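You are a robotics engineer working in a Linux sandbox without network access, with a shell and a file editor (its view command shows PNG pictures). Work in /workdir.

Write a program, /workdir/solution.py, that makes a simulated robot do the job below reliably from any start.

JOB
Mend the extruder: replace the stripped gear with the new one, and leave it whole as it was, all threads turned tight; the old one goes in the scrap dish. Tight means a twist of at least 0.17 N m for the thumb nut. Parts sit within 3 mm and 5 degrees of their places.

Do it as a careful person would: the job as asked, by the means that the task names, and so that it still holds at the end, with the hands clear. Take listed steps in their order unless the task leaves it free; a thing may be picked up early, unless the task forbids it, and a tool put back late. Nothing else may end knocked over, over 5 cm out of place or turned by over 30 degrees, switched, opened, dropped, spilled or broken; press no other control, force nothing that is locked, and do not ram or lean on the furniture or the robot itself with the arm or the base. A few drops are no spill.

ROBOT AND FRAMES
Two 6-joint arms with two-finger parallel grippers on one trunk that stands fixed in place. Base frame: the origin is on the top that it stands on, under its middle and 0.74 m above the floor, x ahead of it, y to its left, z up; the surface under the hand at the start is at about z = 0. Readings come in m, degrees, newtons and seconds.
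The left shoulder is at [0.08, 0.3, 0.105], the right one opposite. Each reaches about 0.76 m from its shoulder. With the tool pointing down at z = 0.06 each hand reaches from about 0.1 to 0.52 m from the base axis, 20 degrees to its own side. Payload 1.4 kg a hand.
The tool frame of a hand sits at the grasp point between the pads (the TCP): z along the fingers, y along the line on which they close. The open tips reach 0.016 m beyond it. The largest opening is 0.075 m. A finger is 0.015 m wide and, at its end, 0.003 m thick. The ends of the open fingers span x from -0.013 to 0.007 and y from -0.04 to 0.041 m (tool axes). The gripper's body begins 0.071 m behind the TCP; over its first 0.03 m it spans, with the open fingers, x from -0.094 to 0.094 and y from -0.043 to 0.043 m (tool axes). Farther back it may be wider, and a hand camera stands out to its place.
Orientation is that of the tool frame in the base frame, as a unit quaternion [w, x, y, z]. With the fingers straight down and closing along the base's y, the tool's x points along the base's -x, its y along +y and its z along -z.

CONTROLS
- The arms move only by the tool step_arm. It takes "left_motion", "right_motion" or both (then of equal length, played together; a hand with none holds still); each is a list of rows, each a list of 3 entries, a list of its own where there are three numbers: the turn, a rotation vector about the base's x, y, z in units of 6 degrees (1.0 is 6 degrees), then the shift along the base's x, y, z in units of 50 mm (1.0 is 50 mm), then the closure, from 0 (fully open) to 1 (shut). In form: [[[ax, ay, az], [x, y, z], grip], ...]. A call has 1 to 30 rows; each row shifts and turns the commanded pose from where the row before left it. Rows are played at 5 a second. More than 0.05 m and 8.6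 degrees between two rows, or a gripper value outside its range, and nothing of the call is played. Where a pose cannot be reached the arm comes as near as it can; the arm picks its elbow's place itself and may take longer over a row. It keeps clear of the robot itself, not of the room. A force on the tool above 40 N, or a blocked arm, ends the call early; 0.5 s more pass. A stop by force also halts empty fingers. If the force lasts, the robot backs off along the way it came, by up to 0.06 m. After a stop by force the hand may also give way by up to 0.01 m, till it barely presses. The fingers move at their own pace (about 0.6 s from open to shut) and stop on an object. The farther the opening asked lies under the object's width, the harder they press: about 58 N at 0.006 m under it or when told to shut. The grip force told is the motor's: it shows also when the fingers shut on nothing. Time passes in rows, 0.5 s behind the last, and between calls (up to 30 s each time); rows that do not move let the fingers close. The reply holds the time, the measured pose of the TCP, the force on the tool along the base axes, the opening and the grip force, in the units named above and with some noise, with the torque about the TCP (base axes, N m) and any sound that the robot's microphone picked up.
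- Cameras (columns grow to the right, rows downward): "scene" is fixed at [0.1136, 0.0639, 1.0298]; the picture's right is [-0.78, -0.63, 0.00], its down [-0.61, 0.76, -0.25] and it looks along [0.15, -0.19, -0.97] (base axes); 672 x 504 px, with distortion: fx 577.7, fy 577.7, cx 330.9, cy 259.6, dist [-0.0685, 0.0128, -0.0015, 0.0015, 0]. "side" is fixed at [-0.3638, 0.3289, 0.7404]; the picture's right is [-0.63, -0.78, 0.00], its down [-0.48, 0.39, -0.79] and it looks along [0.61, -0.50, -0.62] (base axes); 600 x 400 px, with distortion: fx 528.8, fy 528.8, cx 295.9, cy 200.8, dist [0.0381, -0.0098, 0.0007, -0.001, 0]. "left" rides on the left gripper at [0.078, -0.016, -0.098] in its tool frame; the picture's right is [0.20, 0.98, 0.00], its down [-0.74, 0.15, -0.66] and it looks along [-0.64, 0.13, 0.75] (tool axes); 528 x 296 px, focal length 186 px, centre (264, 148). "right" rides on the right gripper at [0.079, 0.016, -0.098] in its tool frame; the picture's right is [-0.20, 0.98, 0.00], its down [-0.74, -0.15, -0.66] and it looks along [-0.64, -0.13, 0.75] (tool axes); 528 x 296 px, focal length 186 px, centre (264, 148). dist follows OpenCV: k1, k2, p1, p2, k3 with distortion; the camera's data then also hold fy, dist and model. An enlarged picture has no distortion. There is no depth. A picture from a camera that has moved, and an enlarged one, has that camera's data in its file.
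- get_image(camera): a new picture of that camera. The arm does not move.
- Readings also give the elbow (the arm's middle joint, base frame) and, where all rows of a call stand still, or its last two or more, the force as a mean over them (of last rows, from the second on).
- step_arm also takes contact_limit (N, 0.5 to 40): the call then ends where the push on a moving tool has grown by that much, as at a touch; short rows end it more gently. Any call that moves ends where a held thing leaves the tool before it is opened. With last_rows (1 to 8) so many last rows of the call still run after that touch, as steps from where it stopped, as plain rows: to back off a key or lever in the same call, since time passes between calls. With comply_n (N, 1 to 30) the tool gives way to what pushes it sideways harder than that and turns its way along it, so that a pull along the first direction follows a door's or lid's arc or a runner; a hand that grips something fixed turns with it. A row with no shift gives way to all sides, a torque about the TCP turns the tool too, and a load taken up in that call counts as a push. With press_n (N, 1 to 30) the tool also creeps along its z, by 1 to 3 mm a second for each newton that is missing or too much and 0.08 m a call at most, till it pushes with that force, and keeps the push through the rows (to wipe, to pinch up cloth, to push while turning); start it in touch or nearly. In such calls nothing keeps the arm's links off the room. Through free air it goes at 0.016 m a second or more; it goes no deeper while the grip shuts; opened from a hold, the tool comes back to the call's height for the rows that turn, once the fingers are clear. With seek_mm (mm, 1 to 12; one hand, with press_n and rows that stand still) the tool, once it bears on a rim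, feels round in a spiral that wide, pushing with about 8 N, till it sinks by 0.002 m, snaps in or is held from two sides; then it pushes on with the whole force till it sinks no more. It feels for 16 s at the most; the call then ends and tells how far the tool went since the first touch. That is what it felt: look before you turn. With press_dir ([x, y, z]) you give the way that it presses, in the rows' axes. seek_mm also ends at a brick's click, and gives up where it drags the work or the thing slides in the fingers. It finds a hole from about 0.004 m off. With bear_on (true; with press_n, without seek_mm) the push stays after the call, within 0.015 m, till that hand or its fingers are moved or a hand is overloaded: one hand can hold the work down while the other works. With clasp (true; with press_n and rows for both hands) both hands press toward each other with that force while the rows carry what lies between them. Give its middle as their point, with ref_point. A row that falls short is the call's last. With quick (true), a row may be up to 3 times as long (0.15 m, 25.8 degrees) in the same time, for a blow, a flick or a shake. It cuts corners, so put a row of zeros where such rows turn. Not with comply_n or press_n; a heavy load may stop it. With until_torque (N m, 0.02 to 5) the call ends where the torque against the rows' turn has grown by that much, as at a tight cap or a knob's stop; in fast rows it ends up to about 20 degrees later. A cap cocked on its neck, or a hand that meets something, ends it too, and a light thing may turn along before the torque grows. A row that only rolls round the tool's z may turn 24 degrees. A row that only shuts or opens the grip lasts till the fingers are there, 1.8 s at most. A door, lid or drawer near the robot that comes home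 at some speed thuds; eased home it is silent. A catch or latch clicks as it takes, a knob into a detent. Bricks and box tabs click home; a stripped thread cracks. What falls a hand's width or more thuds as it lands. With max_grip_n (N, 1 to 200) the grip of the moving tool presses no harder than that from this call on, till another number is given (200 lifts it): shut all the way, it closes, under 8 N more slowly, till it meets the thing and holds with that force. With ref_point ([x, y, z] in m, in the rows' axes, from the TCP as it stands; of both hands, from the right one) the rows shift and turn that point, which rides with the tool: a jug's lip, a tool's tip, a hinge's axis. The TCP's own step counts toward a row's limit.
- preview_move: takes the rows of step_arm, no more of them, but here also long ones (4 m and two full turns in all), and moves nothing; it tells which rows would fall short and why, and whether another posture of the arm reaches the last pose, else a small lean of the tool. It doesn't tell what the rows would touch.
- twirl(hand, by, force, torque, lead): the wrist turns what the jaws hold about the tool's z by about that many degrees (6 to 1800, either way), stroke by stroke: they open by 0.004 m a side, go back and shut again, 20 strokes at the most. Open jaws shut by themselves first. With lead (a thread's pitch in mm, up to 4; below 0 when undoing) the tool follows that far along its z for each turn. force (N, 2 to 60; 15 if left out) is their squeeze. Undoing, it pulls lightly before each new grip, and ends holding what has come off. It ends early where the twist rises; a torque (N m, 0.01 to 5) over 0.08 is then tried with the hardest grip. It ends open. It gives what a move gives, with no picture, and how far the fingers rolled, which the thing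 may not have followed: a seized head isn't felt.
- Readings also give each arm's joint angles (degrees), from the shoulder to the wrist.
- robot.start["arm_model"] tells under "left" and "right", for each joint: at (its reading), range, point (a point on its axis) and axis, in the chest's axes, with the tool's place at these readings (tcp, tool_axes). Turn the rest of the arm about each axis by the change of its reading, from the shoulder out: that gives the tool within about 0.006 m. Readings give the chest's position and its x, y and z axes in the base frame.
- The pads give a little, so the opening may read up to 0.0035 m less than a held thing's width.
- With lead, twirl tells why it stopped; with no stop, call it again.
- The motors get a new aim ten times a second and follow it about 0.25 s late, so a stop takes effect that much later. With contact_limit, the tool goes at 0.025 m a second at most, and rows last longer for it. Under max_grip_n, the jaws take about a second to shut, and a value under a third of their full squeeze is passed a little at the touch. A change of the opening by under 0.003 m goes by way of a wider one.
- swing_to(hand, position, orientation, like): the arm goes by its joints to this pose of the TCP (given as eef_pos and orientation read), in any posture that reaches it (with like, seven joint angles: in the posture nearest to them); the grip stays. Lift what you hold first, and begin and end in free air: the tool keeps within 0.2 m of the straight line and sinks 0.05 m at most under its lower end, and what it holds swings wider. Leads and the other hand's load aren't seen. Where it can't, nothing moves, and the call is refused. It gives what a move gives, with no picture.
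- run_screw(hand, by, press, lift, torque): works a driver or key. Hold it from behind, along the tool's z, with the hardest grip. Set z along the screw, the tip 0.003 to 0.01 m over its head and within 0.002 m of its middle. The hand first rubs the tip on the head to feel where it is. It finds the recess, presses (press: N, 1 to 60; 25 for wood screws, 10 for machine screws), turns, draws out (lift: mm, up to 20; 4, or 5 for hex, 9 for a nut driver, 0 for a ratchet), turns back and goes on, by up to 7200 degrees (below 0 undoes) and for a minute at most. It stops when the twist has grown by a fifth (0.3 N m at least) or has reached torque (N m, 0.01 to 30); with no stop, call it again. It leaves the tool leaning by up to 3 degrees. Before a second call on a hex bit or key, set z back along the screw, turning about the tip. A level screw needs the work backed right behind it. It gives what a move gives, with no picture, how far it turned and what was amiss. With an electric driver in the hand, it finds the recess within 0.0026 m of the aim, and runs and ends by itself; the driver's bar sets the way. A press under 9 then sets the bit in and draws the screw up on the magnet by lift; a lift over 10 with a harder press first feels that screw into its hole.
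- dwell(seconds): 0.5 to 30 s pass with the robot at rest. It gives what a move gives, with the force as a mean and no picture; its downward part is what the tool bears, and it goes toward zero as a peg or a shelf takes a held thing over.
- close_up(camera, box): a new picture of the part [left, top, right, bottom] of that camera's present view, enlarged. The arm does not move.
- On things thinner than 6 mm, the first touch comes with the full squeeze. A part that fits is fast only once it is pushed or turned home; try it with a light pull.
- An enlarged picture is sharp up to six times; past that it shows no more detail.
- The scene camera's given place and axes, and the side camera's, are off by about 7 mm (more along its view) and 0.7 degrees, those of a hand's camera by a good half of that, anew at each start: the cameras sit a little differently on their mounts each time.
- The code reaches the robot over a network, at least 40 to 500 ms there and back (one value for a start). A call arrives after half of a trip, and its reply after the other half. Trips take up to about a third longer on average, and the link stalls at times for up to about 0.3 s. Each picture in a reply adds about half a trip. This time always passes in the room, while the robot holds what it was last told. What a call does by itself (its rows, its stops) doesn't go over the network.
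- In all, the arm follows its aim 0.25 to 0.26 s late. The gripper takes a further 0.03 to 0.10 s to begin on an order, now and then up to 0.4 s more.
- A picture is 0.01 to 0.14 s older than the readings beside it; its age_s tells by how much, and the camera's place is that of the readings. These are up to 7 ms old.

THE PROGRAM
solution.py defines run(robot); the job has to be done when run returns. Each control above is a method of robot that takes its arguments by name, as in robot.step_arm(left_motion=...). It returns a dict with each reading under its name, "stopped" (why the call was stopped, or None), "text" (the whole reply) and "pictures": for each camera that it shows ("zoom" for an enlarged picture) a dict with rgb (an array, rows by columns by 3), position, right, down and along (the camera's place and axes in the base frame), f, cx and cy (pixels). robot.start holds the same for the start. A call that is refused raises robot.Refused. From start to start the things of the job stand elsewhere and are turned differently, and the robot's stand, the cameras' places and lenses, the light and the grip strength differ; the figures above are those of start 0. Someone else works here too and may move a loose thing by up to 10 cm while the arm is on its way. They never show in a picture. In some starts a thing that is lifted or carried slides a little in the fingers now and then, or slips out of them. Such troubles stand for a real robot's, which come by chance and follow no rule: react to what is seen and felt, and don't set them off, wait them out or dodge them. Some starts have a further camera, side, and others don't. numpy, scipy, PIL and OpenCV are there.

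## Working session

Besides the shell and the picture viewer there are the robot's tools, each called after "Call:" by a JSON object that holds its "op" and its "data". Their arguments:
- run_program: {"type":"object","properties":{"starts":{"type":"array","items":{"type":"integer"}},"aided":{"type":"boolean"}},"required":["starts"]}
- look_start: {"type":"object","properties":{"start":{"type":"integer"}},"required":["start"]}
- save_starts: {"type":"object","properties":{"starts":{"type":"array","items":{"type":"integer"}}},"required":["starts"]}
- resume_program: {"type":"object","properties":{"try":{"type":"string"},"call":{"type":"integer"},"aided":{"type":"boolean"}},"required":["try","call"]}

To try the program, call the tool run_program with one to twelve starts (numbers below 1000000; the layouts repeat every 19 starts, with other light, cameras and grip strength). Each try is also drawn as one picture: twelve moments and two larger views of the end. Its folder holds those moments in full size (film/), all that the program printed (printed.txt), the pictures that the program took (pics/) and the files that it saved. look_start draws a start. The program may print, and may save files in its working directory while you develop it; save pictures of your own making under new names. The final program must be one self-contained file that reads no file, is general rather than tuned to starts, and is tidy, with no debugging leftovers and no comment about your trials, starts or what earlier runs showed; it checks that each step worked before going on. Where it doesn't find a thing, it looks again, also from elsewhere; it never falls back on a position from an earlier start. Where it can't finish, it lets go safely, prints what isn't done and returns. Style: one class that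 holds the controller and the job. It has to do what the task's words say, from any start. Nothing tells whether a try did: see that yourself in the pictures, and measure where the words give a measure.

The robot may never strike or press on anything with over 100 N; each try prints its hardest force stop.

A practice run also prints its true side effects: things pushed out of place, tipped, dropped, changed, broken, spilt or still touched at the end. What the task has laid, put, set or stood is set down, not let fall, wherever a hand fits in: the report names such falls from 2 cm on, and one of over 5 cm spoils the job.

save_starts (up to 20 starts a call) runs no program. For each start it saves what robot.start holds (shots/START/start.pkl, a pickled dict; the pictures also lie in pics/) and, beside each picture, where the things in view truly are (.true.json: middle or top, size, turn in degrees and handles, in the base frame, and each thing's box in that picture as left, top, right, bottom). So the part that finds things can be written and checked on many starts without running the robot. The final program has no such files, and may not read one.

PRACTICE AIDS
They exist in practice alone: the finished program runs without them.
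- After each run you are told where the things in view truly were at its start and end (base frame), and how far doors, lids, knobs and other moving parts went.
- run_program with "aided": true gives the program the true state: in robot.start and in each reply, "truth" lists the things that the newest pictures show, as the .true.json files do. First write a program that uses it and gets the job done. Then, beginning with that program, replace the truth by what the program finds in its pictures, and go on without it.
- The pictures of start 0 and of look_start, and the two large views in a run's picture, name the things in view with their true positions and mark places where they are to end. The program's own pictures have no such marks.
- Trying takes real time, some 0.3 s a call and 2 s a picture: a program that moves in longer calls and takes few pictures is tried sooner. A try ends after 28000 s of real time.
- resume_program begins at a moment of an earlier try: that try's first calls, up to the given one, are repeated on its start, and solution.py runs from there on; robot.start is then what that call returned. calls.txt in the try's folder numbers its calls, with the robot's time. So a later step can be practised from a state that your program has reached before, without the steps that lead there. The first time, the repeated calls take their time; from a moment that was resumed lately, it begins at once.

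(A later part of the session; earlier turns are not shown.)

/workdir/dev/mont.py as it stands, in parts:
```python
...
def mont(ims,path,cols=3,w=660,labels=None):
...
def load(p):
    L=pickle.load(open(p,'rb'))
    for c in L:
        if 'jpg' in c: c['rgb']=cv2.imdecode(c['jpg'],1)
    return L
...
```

Call:
{"op": "run_program", "data": {"starts": [0,19,38,57,76]}}

```text
start 0: the program ran to its end; ended at 549 s after 66 calls; force stops 0; side effects: none; picture: runs/012_start0/film.png
truly, at the start (base frame, m): new gear middle [0.113, -0.08, 0.01], turned -165.0 degrees; extruder cover middle [0.235, 0.03, 0.087], turned -90.0 degrees; thumb nut middle [0.235, 0.086, 0.099], turned -90.0 degrees; thumb nut middle [0.235, -0.026, 0.099], turned -90.0 degrees; feed knob middle [0.235, 0.039, 0.103], turned -90.0 degrees; stripped gear middle [0.235, 0.015, 0.069], turned -90.0 degrees; scrap top [0.222, -0.133, 0.004], turned -176.0 degrees; scrap dish middle [0.222, -0.133, 0.013], turned -176.0 degrees; leaflet middle [0.531, -0.01, 0.133], turned -72.0 degrees; filament spool middle [0.615, -0.51, 0.033], turned 144.0 degrees; stock carton middle [0.615, 0.55, 0.055], turned -95.0 degrees
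truly, at the end (base frame, m): new gear middle [0.113, -0.08, 0.01], turned -165.0 degrees; extruder cover middle [0.235, 0.03, 0.087], turned -90.0 degrees; thumb nut middle [0.235, 0.086, 0.101], turned -169.0 degrees; thumb nut middle [0.235, -0.026, 0.099], turned -90.0 degrees; feed knob middle [0.235, 0.039, 0.103], turned -90.0 degrees; stripped gear middle [0.235, 0.015, 0.069], turned -90.0 degrees; scrap top [0.222, -0.133, 0.004], turned -176.0 degrees; scrap dish middle [0.222, -0.133, 0.013], turned -176.0 degrees; leaflet middle [0.531, -0.01, 0.133], turned -72.0 degrees; filament spool middle [0.615, -0.51, 0.033], turned 144.0 degrees
0.5 114. ] y43.6 t0.4 F [1.5, -1.8, 0.8] Tz 0.02 w 0.0378 0.0  {'fingers rolled': -360.0, 'strokes': 4}
#34 260s l twirl [-55.4   0.7 113.8] y42.4 t0.5 F [1.0, -1.2, 0.5] Tz 0.03 w 0.0378 0.0  {'fingers rolled': -360.0, 'strokes': 4}
#37 298s l twirl [-56.1   1.4 119. ] y42.9 t0.5 F [-0.8, -0.6, 0.3] Tz -0.03 w 0.0378 0.0  {'fingers rolled': -360.0, 'strokes': 4}
#40 336s l twirl [-56.8   0.3 119.3] y42.2 t0.2 F [0.4, 0.0, 0.7] Tz 0.05 w 0.038 0.1  {'fingers rolled': -360.0, 'strokes': 4}
#43 371s l twirl [-55.1   2.1 121.4] y42.3 t0.8 F [-0.2, 1.4, -1.6] Tz 0.03 w 0.0238 25.8 it has come off its thread and is still held {'fingers rolled': -360.0, 'strokes': 4}
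   held  first thumb nut [ 1.  -0.2 18.3] axis [-0.6  0.6] yaw -180.0
   foot [-55.8   2.  103.4]
#47 374s l up [-55.1   2.2 142.3] y42.1 t0.5 F [-1.4, 2.1, -1.1] Tz 0.01 w 0.0236 56.5  
   held  first thumb nut [ 1.  -0.2 18.3] axis [-0.6  0.8] yaw -180.0
#56 382s l over stud [-55.8   0.6 126.2] y49.8 t0.4 F [-0.6, 1.0, -0.6] Tz -0.04 w 0.0236 56.5  
CKPT over 56
#57 385s l pressed [-55.1   0.9 121.9] y49.8 t0.2 F [0.3, -0.4, 1.3] Tz 0.01 w 0.0236 56.4  
   foot [-55.6   0.  103.6]
#59 415s l twirl [-53.6   1.9 121.7] y55.6 t0.1 F [-1.0, 0.1, -0.9] Tz 0.03 w 0.038 0.0  {'fingers rolled': 360.0, 'strokes': 4}
torque: [0.06, 0.04, 0.0]
right_width: 0.075
right_finger_force: 0.1
right_joint angles: [0.3, 24.7, 0.0, 73.5, 81.8, 89.5, 0.7]
right_elbow: [0.19, -0.2989, 0.3451]
chest position: [0.0001, 0.0, 0.1053]
chest axes: [[1.0, 0.0, 0.0], [0.0, 1.0, 0.0], [0.0, 0.0, 1.0]]
fingers rolled: 360.0
strokes: 4
#61 479s l twirl [-52.7   3.3 121.6] y58.1 t0.9 F [0.9, -0.3, 0.5] Tz 0.04 w 0.0576 0.0  {'fingers rolled': 575.0, 'strokes': 6}
#63 545s l twirl [-54.4   4.1 122.2] y81.0 t1.8 F [0.2, -0.3, 0.3] Tz -0.01 w 0.0578 0.0  {'fingers rolled': 575.0, 'strokes': 6}
#65 549s l twirl [-55.6   4.3 122.8] y80.8 t1.6 F [-0.1, 0.0, -0.6] Tz 0.01 w 0.0123 0.0 the grip shut on nothing {'fingers rolled': 0.0, 'strokes': 0}
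ght_eef_pos: [0.3974, -0.2957, 0.1295]
right_orientation: [0.0, 0.003, 1.0, 0.004]
right_wrist_force: [1.7, 0.8, -0.1]
right_mean force: [-0.06, -0.08, 0.38]
right_ft_torque: [0.0, -0.01, 0.01]
right_width: 0.075
right_finger_force: 0.0
right_joint angles: [0.4, 24.6, 0.0, 73.5, 81.8, 89.5, 0.7]
right_elbow: [0.19, -0.2989, 0.3451]
chest position: [0.0001, 0.0, 0.1053]
chest axes: [[1.0, 0.0, 0.0], [0.0, 1.0, 0.0], [0.0, 0.0, 1.0]]
fingers rolled: 0.0
strokes: 0
stopped: the grip shut on nothing

start 19: the program ran to its end; ended at 728 s after 82 calls; force stops 0; side effects: none; picture: runs/012_start19/film.png
truly, at the start (base frame, m): new gear middle [0.113, -0.08, 0.01], turned -165.0 degrees; extruder cover middle [0.235, 0.03, 0.087], turned -90.0 degrees; thumb nut middle [0.235, 0.086, 0.099], turned -90.0 degrees; thumb nut middle [0.235, -0.026, 0.099], turned -90.0 degrees; feed knob middle [0.235, 0.039, 0.103], turned -90.0 degrees; stripped gear middle [0.235, 0.015, 0.069], turned -90.0 degrees; scrap top [0.222, -0.133, 0.004], turned -176.0 degrees; scrap dish middle [0.222, -0.133, 0.013], turned -176.0 degrees; leaflet middle [0.531, -0.01, 0.133], turned -72.0 degrees; filament spool middle [0.615, -0.51, 0.033], turned 144.0 degrees; stock carton middle [0.615, 0.55, 0.055], turned -95.0 degrees
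truly, at the end (base frame, m): new gear middle [0.113, -0.08, 0.01], turned -165.0 degrees; extruder cover middle [0.235, 0.03, 0.087], turned -90.0 degrees; thumb nut middle [0.235, 0.086, 0.099], turned 179.0 degrees; thumb nut middle [0.235, -0.026, 0.099], turned -90.0 degrees; feed knob middle [0.235, 0.039, 0.103], turned -90.0 degrees; stripped gear middle [0.235, 0.015, 0.069], turned -90.0 degrees; scrap top [0.222, -0.133, 0.004], turned -176.0 degrees; scrap dish middle [0.222, -0.133, 0.013], turned -176.0 degrees; leaflet middle [0.531, -0.01, 0.133], turned -72.0 degrees; filament spool middle [0.615, -0.51, 0.033], turned 144.0 degrees
okes slip, at about 0.85 N m {'fingers rolled': -104.0, 'strokes': 6}
#53 316s l twirl [-56.7  -0.2 121.1] y65.9 t0.3 F [-0.4, -0.4, 0.5] Tz -0.01 w 0.0578 0.0  {'fingers rolled': -360.0, 'strokes': 6}
#56 354s l twirl [-56.4   0.6 119. ] y42.0 t0.5 F [0.0, -0.2, 0.2] Tz 0.04 w 0.0378 0.0  {'fingers rolled': -360.0, 'strokes': 4}
#59 398s l twirl [-55.8   2.5 123.9] y42.1 t1.3 F [-1.0, -0.1, -1.2] Tz -0.01 w 0.0238 25.9 it has come off its thread and is still held {'fingers rolled': -360.0, 'strokes': 4}
   held  first thumb nut [ 2.2 -0.  21. ] axis [-0.4  0. ] yaw 179.9
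   foot [-57.    1.5 102.8]
#63 402s l up [-56.    2.2 144.7] y41.6 t0.3 F [-0.5, 1.6, -1.0] Tz -0.03 w 0.0235 56.5  
   held  first thumb nut [ 1.9 -0.  21.3] axis [-0.2  0.2] yaw 179.9
#70 408s l over stud [-54.7   1.  129.1] y49.9 t0.4 F [0.2, 1.0, -1.7] Tz -0.02 w 0.0235 56.8  
CKPT over 70
#71 411s l pressed [-55.4   0.9 124.1] y50.0 t0.4 F [1.0, -0.9, -0.4] Tz -0.04 w 0.0235 56.3  
   foot [-56.7  -0.7 102.8]
#73 440s l twirl [-55.1   1.2 122.8] y58.1 t0.7 F [0.1, 1.1, -1.3] Tz 0.04 w 0.0378 0.0  {'fingers rolled': 360.0, 'strokes': 4}
ue: [0.01, 0.04, 0.02]
right_width: 0.0751
right_finger_force: 0.1
right_joint angles: [0.3, 24.5, 0.0, 73.5, 81.8, 89.5, 0.7]
right_elbow: [0.19, -0.299, 0.345]
chest position: [0.0002, -0.0002, 0.1049]
chest axes: [[1.0, 0.0, 0.0], [0.0, 1.0, 0.0], [0.0, 0.0, 1.0]]
fingers rolled: 360.0
strokes: 4
#75 520s l twirl [-59.7   1.4 121.9] y37.5 t0.6 F [0.4, -0.2, 0.0] Tz 0.03 w 0.0375 0.1  {'fingers rolled': 537.0, 'strokes': 8}
#77 598s l twirl [-55.1   3.1 121. ] y-82.4 t1.7 F [0.3, -1.0, 0.6] Tz 0.03 w 0.0578 0.1  {'fingers rolled': 641.0, 'strokes': 7}
#79 678s l twirl [-55.9   2.  121.3] y-43.0 t1.3 F [1.3, -0.8, 0.6] Tz 0.03 w 0.0375 0.1  {'fingers rolled': 469.0, 'strokes': 7}
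#81 728s l twirl [-56.9   0.4 115.9] y-15.7 t1.5 F [0.0, 1.8, -0.1] Tz -0.05 w 0.0375 0.1 the twist at the wrist rose to the torque asked for {'fingers rolled': 330.0, 'strokes': 4}
1301]
right_orientation: [0.003, 0.004, 1.0, 0.004]
right_wrist_force: [-0.5, -0.2, 0.3]
right_mean force: [0.17, 0.13, -0.07]
right_ft_torque: [0.04, 0.0, 0.02]
right_width: 0.0751
right_finger_force: 0.1
right_joint angles: [0.3, 24.5, 0.0, 73.5, 81.7, 89.5, 0.8]
right_elbow: [0.19, -0.299, 0.345]
chest position: [0.0002, -0.0002, 0.1049]
chest axes: [[1.0, 0.0, 0.0], [0.0, 1.0, 0.0], [0.0, 0.0, 1.0]]
fingers rolled: 330.0
strokes: 4
stopped: the twist at the wrist rose to the torque asked for

start 38: the program crashed; ended at 28 s after 20 calls; force stops 0; side effects: ex knob is still touched; picture: runs/012_start38/film.png
truly, at the start (base frame, m): new gear middle [0.113, -0.08, 0.01], turned -165.0 degrees; extruder cover middle [0.235, 0.03, 0.087], turned -90.0 degrees; thumb nut middle [0.235, 0.086, 0.099], turned -90.0 degrees; thumb nut middle [0.235, -0.026, 0.099], turned -90.0 degrees; feed knob middle [0.235, 0.039, 0.103], turned -90.0 degrees; stripped gear middle [0.235, 0.015, 0.069], turned -90.0 degrees; scrap top [0.222, -0.133, 0.004], turned -176.0 degrees; scrap dish middle [0.222, -0.133, 0.013], turned -176.0 degrees; leaflet middle [0.531, -0.01, 0.133], turned -72.0 degrees; filament spool middle [0.615, -0.51, 0.033], turned 144.0 degrees; stock carton middle [0.615, 0.55, 0.055], turned -95.0 degrees
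truly, at the end (base frame, m): new gear middle [0.113, -0.08, 0.01], turned -165.0 degrees; extruder cover middle [0.235, 0.03, 0.087], turned -90.0 degrees; thumb nut middle [0.235, 0.086, 0.099], turned -90.0 degrees; thumb nut middle [0.235, -0.026, 0.099], turned -90.0 degrees; feed knob middle [0.235, 0.039, 0.103], turned -90.0 degrees; stripped gear middle [0.235, 0.015, 0.069], turned -90.0 degrees; scrap top [0.222, -0.133, 0.004], turned -176.0 degrees; scrap dish middle [0.222, -0.133, 0.013], turned -176.0 degrees; leaflet middle [0.531, -0.01, 0.133], turned -72.0 degrees; filament spool middle [0.615, -0.51, 0.033], turned 144.0 degrees
tips left True [-2.  -1.2  4.8]
[ 0.29  0.5   0.17  0.56  0.15 -2.58] [ 4.2 -0.3  0.5  0.  -0. ]
#18 27s l at feed knob [ -8.8   0.3 111.7] y49.8 t0.2 F [1.7, -1.2, 0.9] Tz 0.02 w 0.037 0.1  
Traceback (most recent call last):
  File "solution.py", line 634, in run
    try: go(j,int(os.getcwd().split('start')[-1])//19)
         ~~^^^^^^^^^^^^^^^^^^^^^^^^^^^^^^^^^^^^^^^^^^^
  File "solution.py", line 699, in go
    p=j.parts['feed knob']; c=approach(p,-40); grip(p)
                                               ~~~~^^^
  File "solution.py", line 686, in grip
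    j.set_opening(a,0,rest=2); p.mounted=False; a.holds=p; j.sight_extruder(a); p.in_hand=inverse(j.tool(a))@E@p.seat; j.show(a,'shut'); j.held(a)
                                                           ~~~~~~~~~~~~~~~~^^^
  File "solution.py", line 563, in sight_extruder
    found = self.fit(picture, solids, before, doubt, self.screens(arm))
                                                     ~~~~~~~~~~~~^^^^^
  File "solution.py", line 513, in screens
    bodies += [apply(arm.holds.in_hand, corners(solid)) for solid in SHAPES[arm.holds.kind]]
               ~~~~~^^^^^^^^^^^^^^^^^^^^^^^^^^^^^^^^^^^
  File "solution.py", line 93, in apply
    return np.asarray(points) @ t[:3, :3].T + t[:3, 3]
                                ~^^^^^^^^
TypeError: 'NoneType' object is not subscriptable

start 57: the program crashed; ended at 30 s after 19 calls; force stops 0; side effects: ex knob is still touched; picture: runs/012_start57/film.png
truly, at the start (base frame, m): new gear middle [0.113, -0.08, 0.01], turned -165.0 degrees; extruder cover middle [0.235, 0.03, 0.087], turned -90.0 degrees; thumb nut middle [0.235, 0.086, 0.099], turned -90.0 degrees; thumb nut middle [0.235, -0.026, 0.099], turned -90.0 degrees; feed knob middle [0.235, 0.039, 0.103], turned -90.0 degrees; stripped gear middle [0.235, 0.015, 0.069], turned -90.0 degrees; scrap top [0.222, -0.133, 0.004], turned -176.0 degrees; scrap dish middle [0.222, -0.133, 0.013], turned -176.0 degrees; leaflet middle [0.531, -0.01, 0.133], turned -72.0 degrees; filament spool middle [0.615, -0.51, 0.033], turned 144.0 degrees; stock carton middle [0.615, 0.55, 0.055], turned -95.0 degrees
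truly, at the end (base frame, m): new gear middle [0.113, -0.08, 0.01], turned -165.0 degrees; extruder cover middle [0.235, 0.03, 0.087], turned -90.0 degrees; thumb nut middle [0.235, 0.086, 0.099], turned -90.0 degrees; thumb nut middle [0.235, -0.026, 0.099], turned -90.0 degrees; feed knob middle [0.235, 0.039, 0.103], turned -90.0 degrees; stripped gear middle [0.235, 0.015, 0.069], turned -90.0 degrees; scrap top [0.222, -0.133, 0.004], turned -176.0 degrees; scrap dish middle [0.222, -0.133, 0.013], turned -176.0 degrees; leaflet middle [0.531, -0.01, 0.133], turned -72.0 degrees; filament spool middle [0.615, -0.51, 0.033], turned 144.0 degrees
tips left True [ 2.8  3.4 -4.1]
[ 0.04  0.51  0.23  0.44  0.11 -2.65] [ 2.8 -1.2 -0.1  0.2 -0. ]
#17 28s l at feed knob [ -8.8   0.2 112.4] y49.8 t0.4 F [2.1, -2.3, 0.3] Tz -0.02 w 0.037 0.0  
Traceback (most recent call last):
  File "solution.py", line 634, in run
    try: go(j,int(os.getcwd().split('start')[-1])//19)
         ~~^^^^^^^^^^^^^^^^^^^^^^^^^^^^^^^^^^^^^^^^^^^
  File "solution.py", line 710, in go
    p=j.parts['feed knob']; c=approach(p,-40); grip(p); up(.03); park(p,(.30,.25),-30)
                                               ~~~~^^^
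  File "solution.py", line 686, in grip
    j.set_opening(a,0,rest=2); p.mounted=False; a.holds=p; j.sight_extruder(a); p.in_hand=inverse(j.tool(a))@E@p.seat; j.show(a,'shut'); j.held(a)
                                                           ~~~~~~~~~~~~~~~~^^^
  File "solution.py", line 563, in sight_extruder
    found = self.fit(picture, solids, before, doubt, self.screens(arm))
                                                     ~~~~~~~~~~~~^^^^^
  File "solution.py", line 513, in screens
    bodies += [apply(arm.holds.in_hand, corners(solid)) for solid in SHAPES[arm.holds.kind]]
               ~~~~~^^^^^^^^^^^^^^^^^^^^^^^^^^^^^^^^^^^
  File "solution.py", line 93, in apply
    return np.asarray(points) @ t[:3, :3].T + t[:3, 3]
                                ~^^^^^^^^
TypeError: 'NoneType' object is not subscriptable

start 76: the program crashed; ended at 37 s after 23 calls; force stops 0; side effects: ex knob is still touched; picture: runs/012_start76/film.png
truly, at the start (base frame, m): new gear middle [0.113, -0.08, 0.01], turned -165.0 degrees; extruder cover middle [0.235, 0.03, 0.087], turned -90.0 degrees; thumb nut middle [0.235, 0.086, 0.099], turned -90.0 degrees; thumb nut middle [0.235, -0.026, 0.099], turned -90.0 degrees; feed knob middle [0.235, 0.039, 0.103], turned -90.0 degrees; stripped gear middle [0.235, 0.015, 0.069], turned -90.0 degrees; scrap top [0.222, -0.133, 0.004], turned -176.0 degrees; scrap dish middle [0.222, -0.133, 0.013], turned -176.0 degrees; leaflet middle [0.531, -0.01, 0.133], turned -72.0 degrees; filament spool middle [0.615, -0.51, 0.033], turned 144.0 degrees; stock carton middle [0.615, 0.55, 0.055], turned -95.0 degrees
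truly, at the end (base frame, m): new gear middle [0.113, -0.08, 0.01], turned -165.0 degrees; extruder cover middle [0.235, 0.03, 0.087], turned -90.0 degrees; thumb nut middle [0.235, 0.086, 0.099], turned -90.0 degrees; thumb nut middle [0.235, -0.026, 0.099], turned -90.0 degrees; feed knob middle [0.235, 0.039, 0.103], turned -90.0 degrees; stripped gear middle [0.235, 0.015, 0.069], turned -90.0 degrees; scrap top [0.222, -0.133, 0.004], turned -176.0 degrees; scrap dish middle [0.222, -0.133, 0.013], turned -176.0 degrees; leaflet middle [0.531, -0.01, 0.133], turned -72.0 degrees; filament spool middle [0.615, -0.51, 0.033], turned 144.0 degrees
tips left True [-1.  -1.7  3.6]
[-0.09  0.54  0.03  0.54  0.05 -3.33] [ 2.6 -1.8  0.4  0.1 -0. ]
#21 35s l at feed knob [ -8.4   0.3 113. ] y49.7 t0.4 F [-0.1, 1.8, -1.4] Tz 0.01 w 0.037 0.0  
Traceback (most recent call last):
  File "solution.py", line 634, in run
    try: go(j,int(os.getcwd().split('start')[-1])//19)
         ~~^^^^^^^^^^^^^^^^^^^^^^^^^^^^^^^^^^^^^^^^^^^
  File "solution.py", line 710, in go
    p=j.parts['feed knob']; c=approach(p,-40); grip(p); up(.03); park(p,(.30,.25),-30)
                                               ~~~~^^^
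  File "solution.py", line 686, in grip
    j.set_opening(a,0,rest=2); p.mounted=False; a.holds=p; j.sight_extruder(a); p.in_hand=inverse(j.tool(a))@E@p.seat; j.show(a,'shut'); j.held(a)
                                                           ~~~~~~~~~~~~~~~~^^^
  File "solution.py", line 563, in sight_extruder
    found = self.fit(picture, solids, before, doubt, self.screens(arm))
                                                     ~~~~~~~~~~~~^^^^^
  File "solution.py", line 513, in screens
    bodies += [apply(arm.holds.in_hand, corners(solid)) for solid in SHAPES[arm.holds.kind]]
               ~~~~~^^^^^^^^^^^^^^^^^^^^^^^^^^^^^^^^^^^
  File "solution.py", line 93, in apply
    return np.asarray(points) @ t[:3, :3].T + t[:3, 3]
                                ~^^^^^^^^
TypeError: 'NoneType' object is not subscriptable
```

```bash
cd /workdir/runs; grep '^#' 012_start19/printed.txt | cut -c1-190 | head -42; grep '^#' 012_start0/printed.txt | cut -c1-150 | head -7; cd ../dev; python3 - <<'E'
from mont import *
for s in (0,19):
    L=load(f'/workdir/runs/012_start{s}/log.pkl'); print([(i,c['tag']) for i,c in enumerate(L)])
E
```

```text
#14 24s l at first thumb nut [-55.7  -0.5 110.6] y49.6 t0.0 F [0.3, 0.8, 0.1] Tz 0.03 w 0.037 0.1  
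#15 29s l start [-56.7  -0.7 108.7] y-39.8 t1.0 F [1.2, -1.2, 0.9] Tz 0.01 w 0.0351 0.1  
#16 32s l turned [-55.6   0.3 108.8] y106.4 t1.3 F [0.5, 1.8, -4.8] Tz -0.02 w 0.0238 39.5  
#17 36s l back [-55.3   0.5 112.7] y-34.7 t0.6 F [0.2, -1.9, -0.4] Tz 0.03 w 0.0348 0.0  
#18 39s l turned [-56.3   0.5 111.3] y104.9 t0.4 F [1.1, 0.7, 2.0] Tz -0.03 w 0.0238 34.6  
#19 43s l back [-58.   -0.6 110.6] y-35.1 t0.5 F [1.3, -1.2, 1.1] Tz 0.01 w 0.0348 0.0  
#20 46s l turned [-55.1  -0.6 110.2] y105.5 t1.2 F [0.3, 1.8, -0.6] Tz 0.0 w 0.0238 34.5  
#21 50s l back [-53.    2.8 113.2] y-36.2 t0.5 F [1.8, -2.0, 0.2] Tz 0.0 w 0.0348 0.0  
#22 53s l turned [-56.3   0.5 111.2] y107.1 t0.8 F [1.0, 1.3, 1.0] Tz -0.02 w 0.0238 38.8  
#23 57s l back [-59.1  -1.6 112.4] y-37.1 t1.0 F [1.7, -1.2, 0.2] Tz 0.0 w 0.0348 0.1  
#25 60s l turned [-55.   -0.9 111. ] y105.8 t0.9 F [1.4, 0.9, 0.3] Tz -0.02 w 0.0238 33.8  
#26 64s l back [-55.8   1.3 112.5] y-35.0 t0.5 F [0.5, -1.6, 0.8] Tz 0.01 w 0.0348 0.0  
#27 67s l turned [-55.9  -0.  111.3] y105.0 t0.3 F [1.9, -0.2, -0.3] Tz -0.07 w 0.0238 38.4  
#28 70s l back [-57.4   0.6 114. ] y-35.0 t0.1 F [0.3, -1.3, 0.6] Tz 0.02 w 0.0348 0.0  
#29 74s l turned [-55.5  -0.8 112.6] y105.0 t0.5 F [1.0, 0.8, 1.2] Tz -0.07 w 0.024 34.0  
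#30 77s l back [-58.    0.9 112.6] y-35.0 t0.7 F [1.5, -1.9, 0.8] Tz 0.03 w 0.0348 0.1  
#31 80s l turned [-55.2  -1.3 111.6] y104.8 t1.0 F [0.7, 0.7, 0.3] Tz -0.05 w 0.0238 39.3  
#32 84s l back [-55.1   1.4 114.4] y-34.8 t0.5 F [1.4, -0.9, 1.1] Tz 0.03 w 0.0348 0.1  
#34 87s l turned [-55.6   0.5 113.4] y104.8 t0.4 F [1.7, 0.0, -0.3] Tz -0.05 w 0.0238 39.2  
#35 91s l back [-57.3  -0.6 113.6] y-34.7 t0.8 F [1.3, -1.5, 0.2] Tz 0.0 w 0.0348 0.0  
#36 94s l turned [-55.7  -0.1 112.7] y104.8 t0.8 F [1.0, 0.1, 0.0] Tz -0.03 w 0.024 33.0  
#37 97s l back [-56.9   1.1 114.7] y-34.9 t0.5 F [2.2, -1.5, 1.3] Tz -0.01 w 0.0348 0.0  
#38 101s l turned [-55.   -1.  113.6] y104.9 t0.7 F [1.0, 0.8, -1.0] Tz -0.09 w 0.024 35.1  
#39 104s l back [-57.3   1.6 114.3] y-34.9 t0.7 F [1.5, -2.3, -0.4] Tz 0.02 w 0.0348 0.1  
#40 108s l turned [-55.2  -0.9 113.6] y104.9 t0.7 F [1.7, 1.7, 0.4] Tz -0.01 w 0.024 39.0  
#41 111s l back [-55.9   1.7 115.4] y-34.9 t0.5 F [1.4, -1.3, 0.3] Tz 0.02 w 0.0348 0.2  
#44 152s l twirl [-56.2   0.7 114.8] y40.3 t0.4 F [0.2, 0.6, 1.0] Tz -0.02 w 0.0378 0.0  {'fingers rolled': -360.0, 'strokes': 4}
#47 190s l twirl [-56.3   1.6 118.7] y43.1 t0.6 F [0.8, -0.9, 1.6] Tz 0.0 w 0.0378 0.0  {'fingers rolled': -360.0, 'strokes': 4}
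#50 245s l twirl [-57.1   3.1 115.7] y-52.4 t1.4 F [-0.3, -1.4, 1.5] Tz 0.02 w 0.0578 0.0 it turns too hard, or the strokes slip, at about 0.85 N m {'fingers rolled': -104.0, 'strokes': 6}
#53 316s l twirl [-56.7  -0.2 121.1] y65.9 t0.3 F [-0.4, -0.4, 0.5] Tz -0.01 w 0.0578 0.0  {'fingers rolled': -360.0, 'strokes': 6}
#56 354s l twirl [-56.4   0.6 119. ] y42.0 t0.5 F [0.0, -0.2, 0.2] Tz 0.04 w 0.0378 0.0  {'fingers rolled': -360.0, 'strokes': 4}
#59 398s l twirl [-55.8   2.5 123.9] y42.1 t1.3 F [-1.0, -0.1, -1.2] Tz -0.01 w 0.0238 25.9 it has come off its thread and is still held {'fingers rolled': -360.0, 'strokes': 4}
#63 402s l up [-56.    2.2 144.7] y41.6 t0.3 F [-0.5, 1.6, -1.0] Tz -0.03 w 0.0235 56.5  
#70 408s l over stud [-54.7   1.  129.1] y49.9 t0.4 F [0.2, 1.0, -1.7] Tz -0.02 w 0.0235 56.8  
#71 411s l pressed [-55.4   0.9 124.1] y50.0 t0.4 F [1.0, -0.9, -0.4] Tz -0.04 w 0.0235 56.3  
#73 440s l twirl [-55.1   1.2 122.8] y58.1 t0.7 F [0.1, 1.1, -1.3] Tz 0.04 w 0.0378 0.0  {'fingers rolled': 360.0, 'strokes': 4}
#75 520s l twirl [-59.7   1.4 121.9] y37.5 t0.6 F [0.4, -0.2, 0.0] Tz 0.03 w 0.0375 0.1  {'fingers rolled': 537.0, 'strokes': 8}
#77 598s l twirl [-55.1   3.1 121. ] y-82.4 t1.7 F [0.3, -1.0, 0.6] Tz 0.03 w 0.0578 0.1  {'fingers rolled': 641.0, 'strokes': 7}
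#79 678s l twirl [-55.9   2.  121.3] y-43.0 t1.3 F [1.3, -0.8, 0.6] Tz 0.03 w 0.0375 0.1  {'fingers rolled': 469.0, 'strokes': 7}
#81 728s l twirl [-56.9   0.4 115.9] y-15.7 t1.5 F [0.0, 1.8, -0.1] Tz -0.05 w 0.0375 0.1 the twist at the wrist rose to the torque asked for {'fingers rolled': 330.0, 'strokes': 4}
#17 27s l at first thumb nut [-56.2  -0.3 110.6] y49.7 t0.1 F [1.0, 0.6, -0.1] Tz 0.01 w 0.037 0.2  
#19 66s l twirl [-56.    1.2 110.4] y42.1 t1.2 F [0.3, 0.3, 0.1] Tz 0.04 w 0.0378 0.0  {'fingers rolled': -360.0, 'strokes': 4}
#22 105s l twirl [-55.8   1.4 110.3] y42.8 t0.3 F [-0.3, 0.5, -0.8] Tz 0.04 w 0.038 0.1  {'fingers rolled': -360.0, 'strokes': 4}
#25 143s l twirl [-55.    1.2 111.3] y42.4 t0.3 F [0.4, 1.2, -0.5] Tz 0.02 w 0.0378 0.1  {'fingers rolled': -360.0, 'strokes': 4}
#28 182s l twirl [-54.6   1.7 111.8] y41.8 t0.7 F [-0.1, 0.7, -0.4] Tz 0.04 w 0.0378 0.0  {'fingers rolled': -360.0, 'strokes': 4}
#31 221s l twirl [-55.8   0.5 114. ] y43.6 t0.4 F [1.5, -1.8, 0.8] Tz 0.02 w 0.0378 0.0  {'fingers rolled': -360.0, 'strokes': 4}
#34 260s l twirl [-55.4   0.7 113.8] y42.4 t0.5 F [1.0, -1.2, 0.5] Tz 0.03 w 0.0378 0.0  {'fingers rolled': -360.0, 'strokes': 4}
[(0, '#4 n14 sh0.96'), (1, '#6 n14 sh0.95'), (2, '#8 n14 sh0.94'), (3, '#11 n14 sh0.97'), (4, '#16 n14 sh0.95'), (5, 'twirl'), (6, 'twirl'), (7, 'twirl'), (8, 'twirl'), (9, 'twirl'), (10, 'twirl'), (11, 'twirl'), (12, 'twirl'), (13, 'twirl'), (14, '#45 n1 sh0.95'), (15, 'stud'), (16, '#49 n1 sh0.99'), (17, '#50 n13 sh0.94'), (18, '#56 n13 sh0.95'), (19, 'pressed'), (20, 'on'), (21, 'on'), (22, 'on'), (23, 'on')]
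[(0, '#4 n14 sh0.97'), (1, '#6 n14 sh0.97'), (2, '#8 n14 sh0.95'), (3, '#11 n14 sh0.97'), (4, '#14 n14 sh0.95'), (5, 'stroke'), (6, 'stroke'), (7, 'stroke'), (8, 'twirl'), (9, 'twirl'), (10, 'twirl'), (11, 'twirl'), (12, 'twirl'), (13, 'twirl'), (14, '#61 n1 sh0.97'), (15, 'stud'), (16, '#65 n1 sh0.99'), (17, '#66 n13 sh0.96'), (18, '#70 n13 sh0.97'), (19, 'pressed'), (20, 'on'), (21, 'on'), (22, 'on'), (23, 'on'), (24, 'on')]
```

```bash
cd /workdir/dev; python3 - <<'E'
from mont import *
A=load('/workdir/runs/012_start0/log.pkl');B=load('/workdir/runs/012_start19/log.pkl')
S=[('A',A,i) for i in (5,12,13,15,19,20,21,23)]+[('B',B,i) for i in (7,10,20,24)]
mont([L[i]['rgb'][:,:,::-1] for n,L,i in S],'/tmp/m1.png',3,600,[f"{n}{i} {L[i]['tag']}" for n,L,i in S])
E
```

```text
(no output)
```

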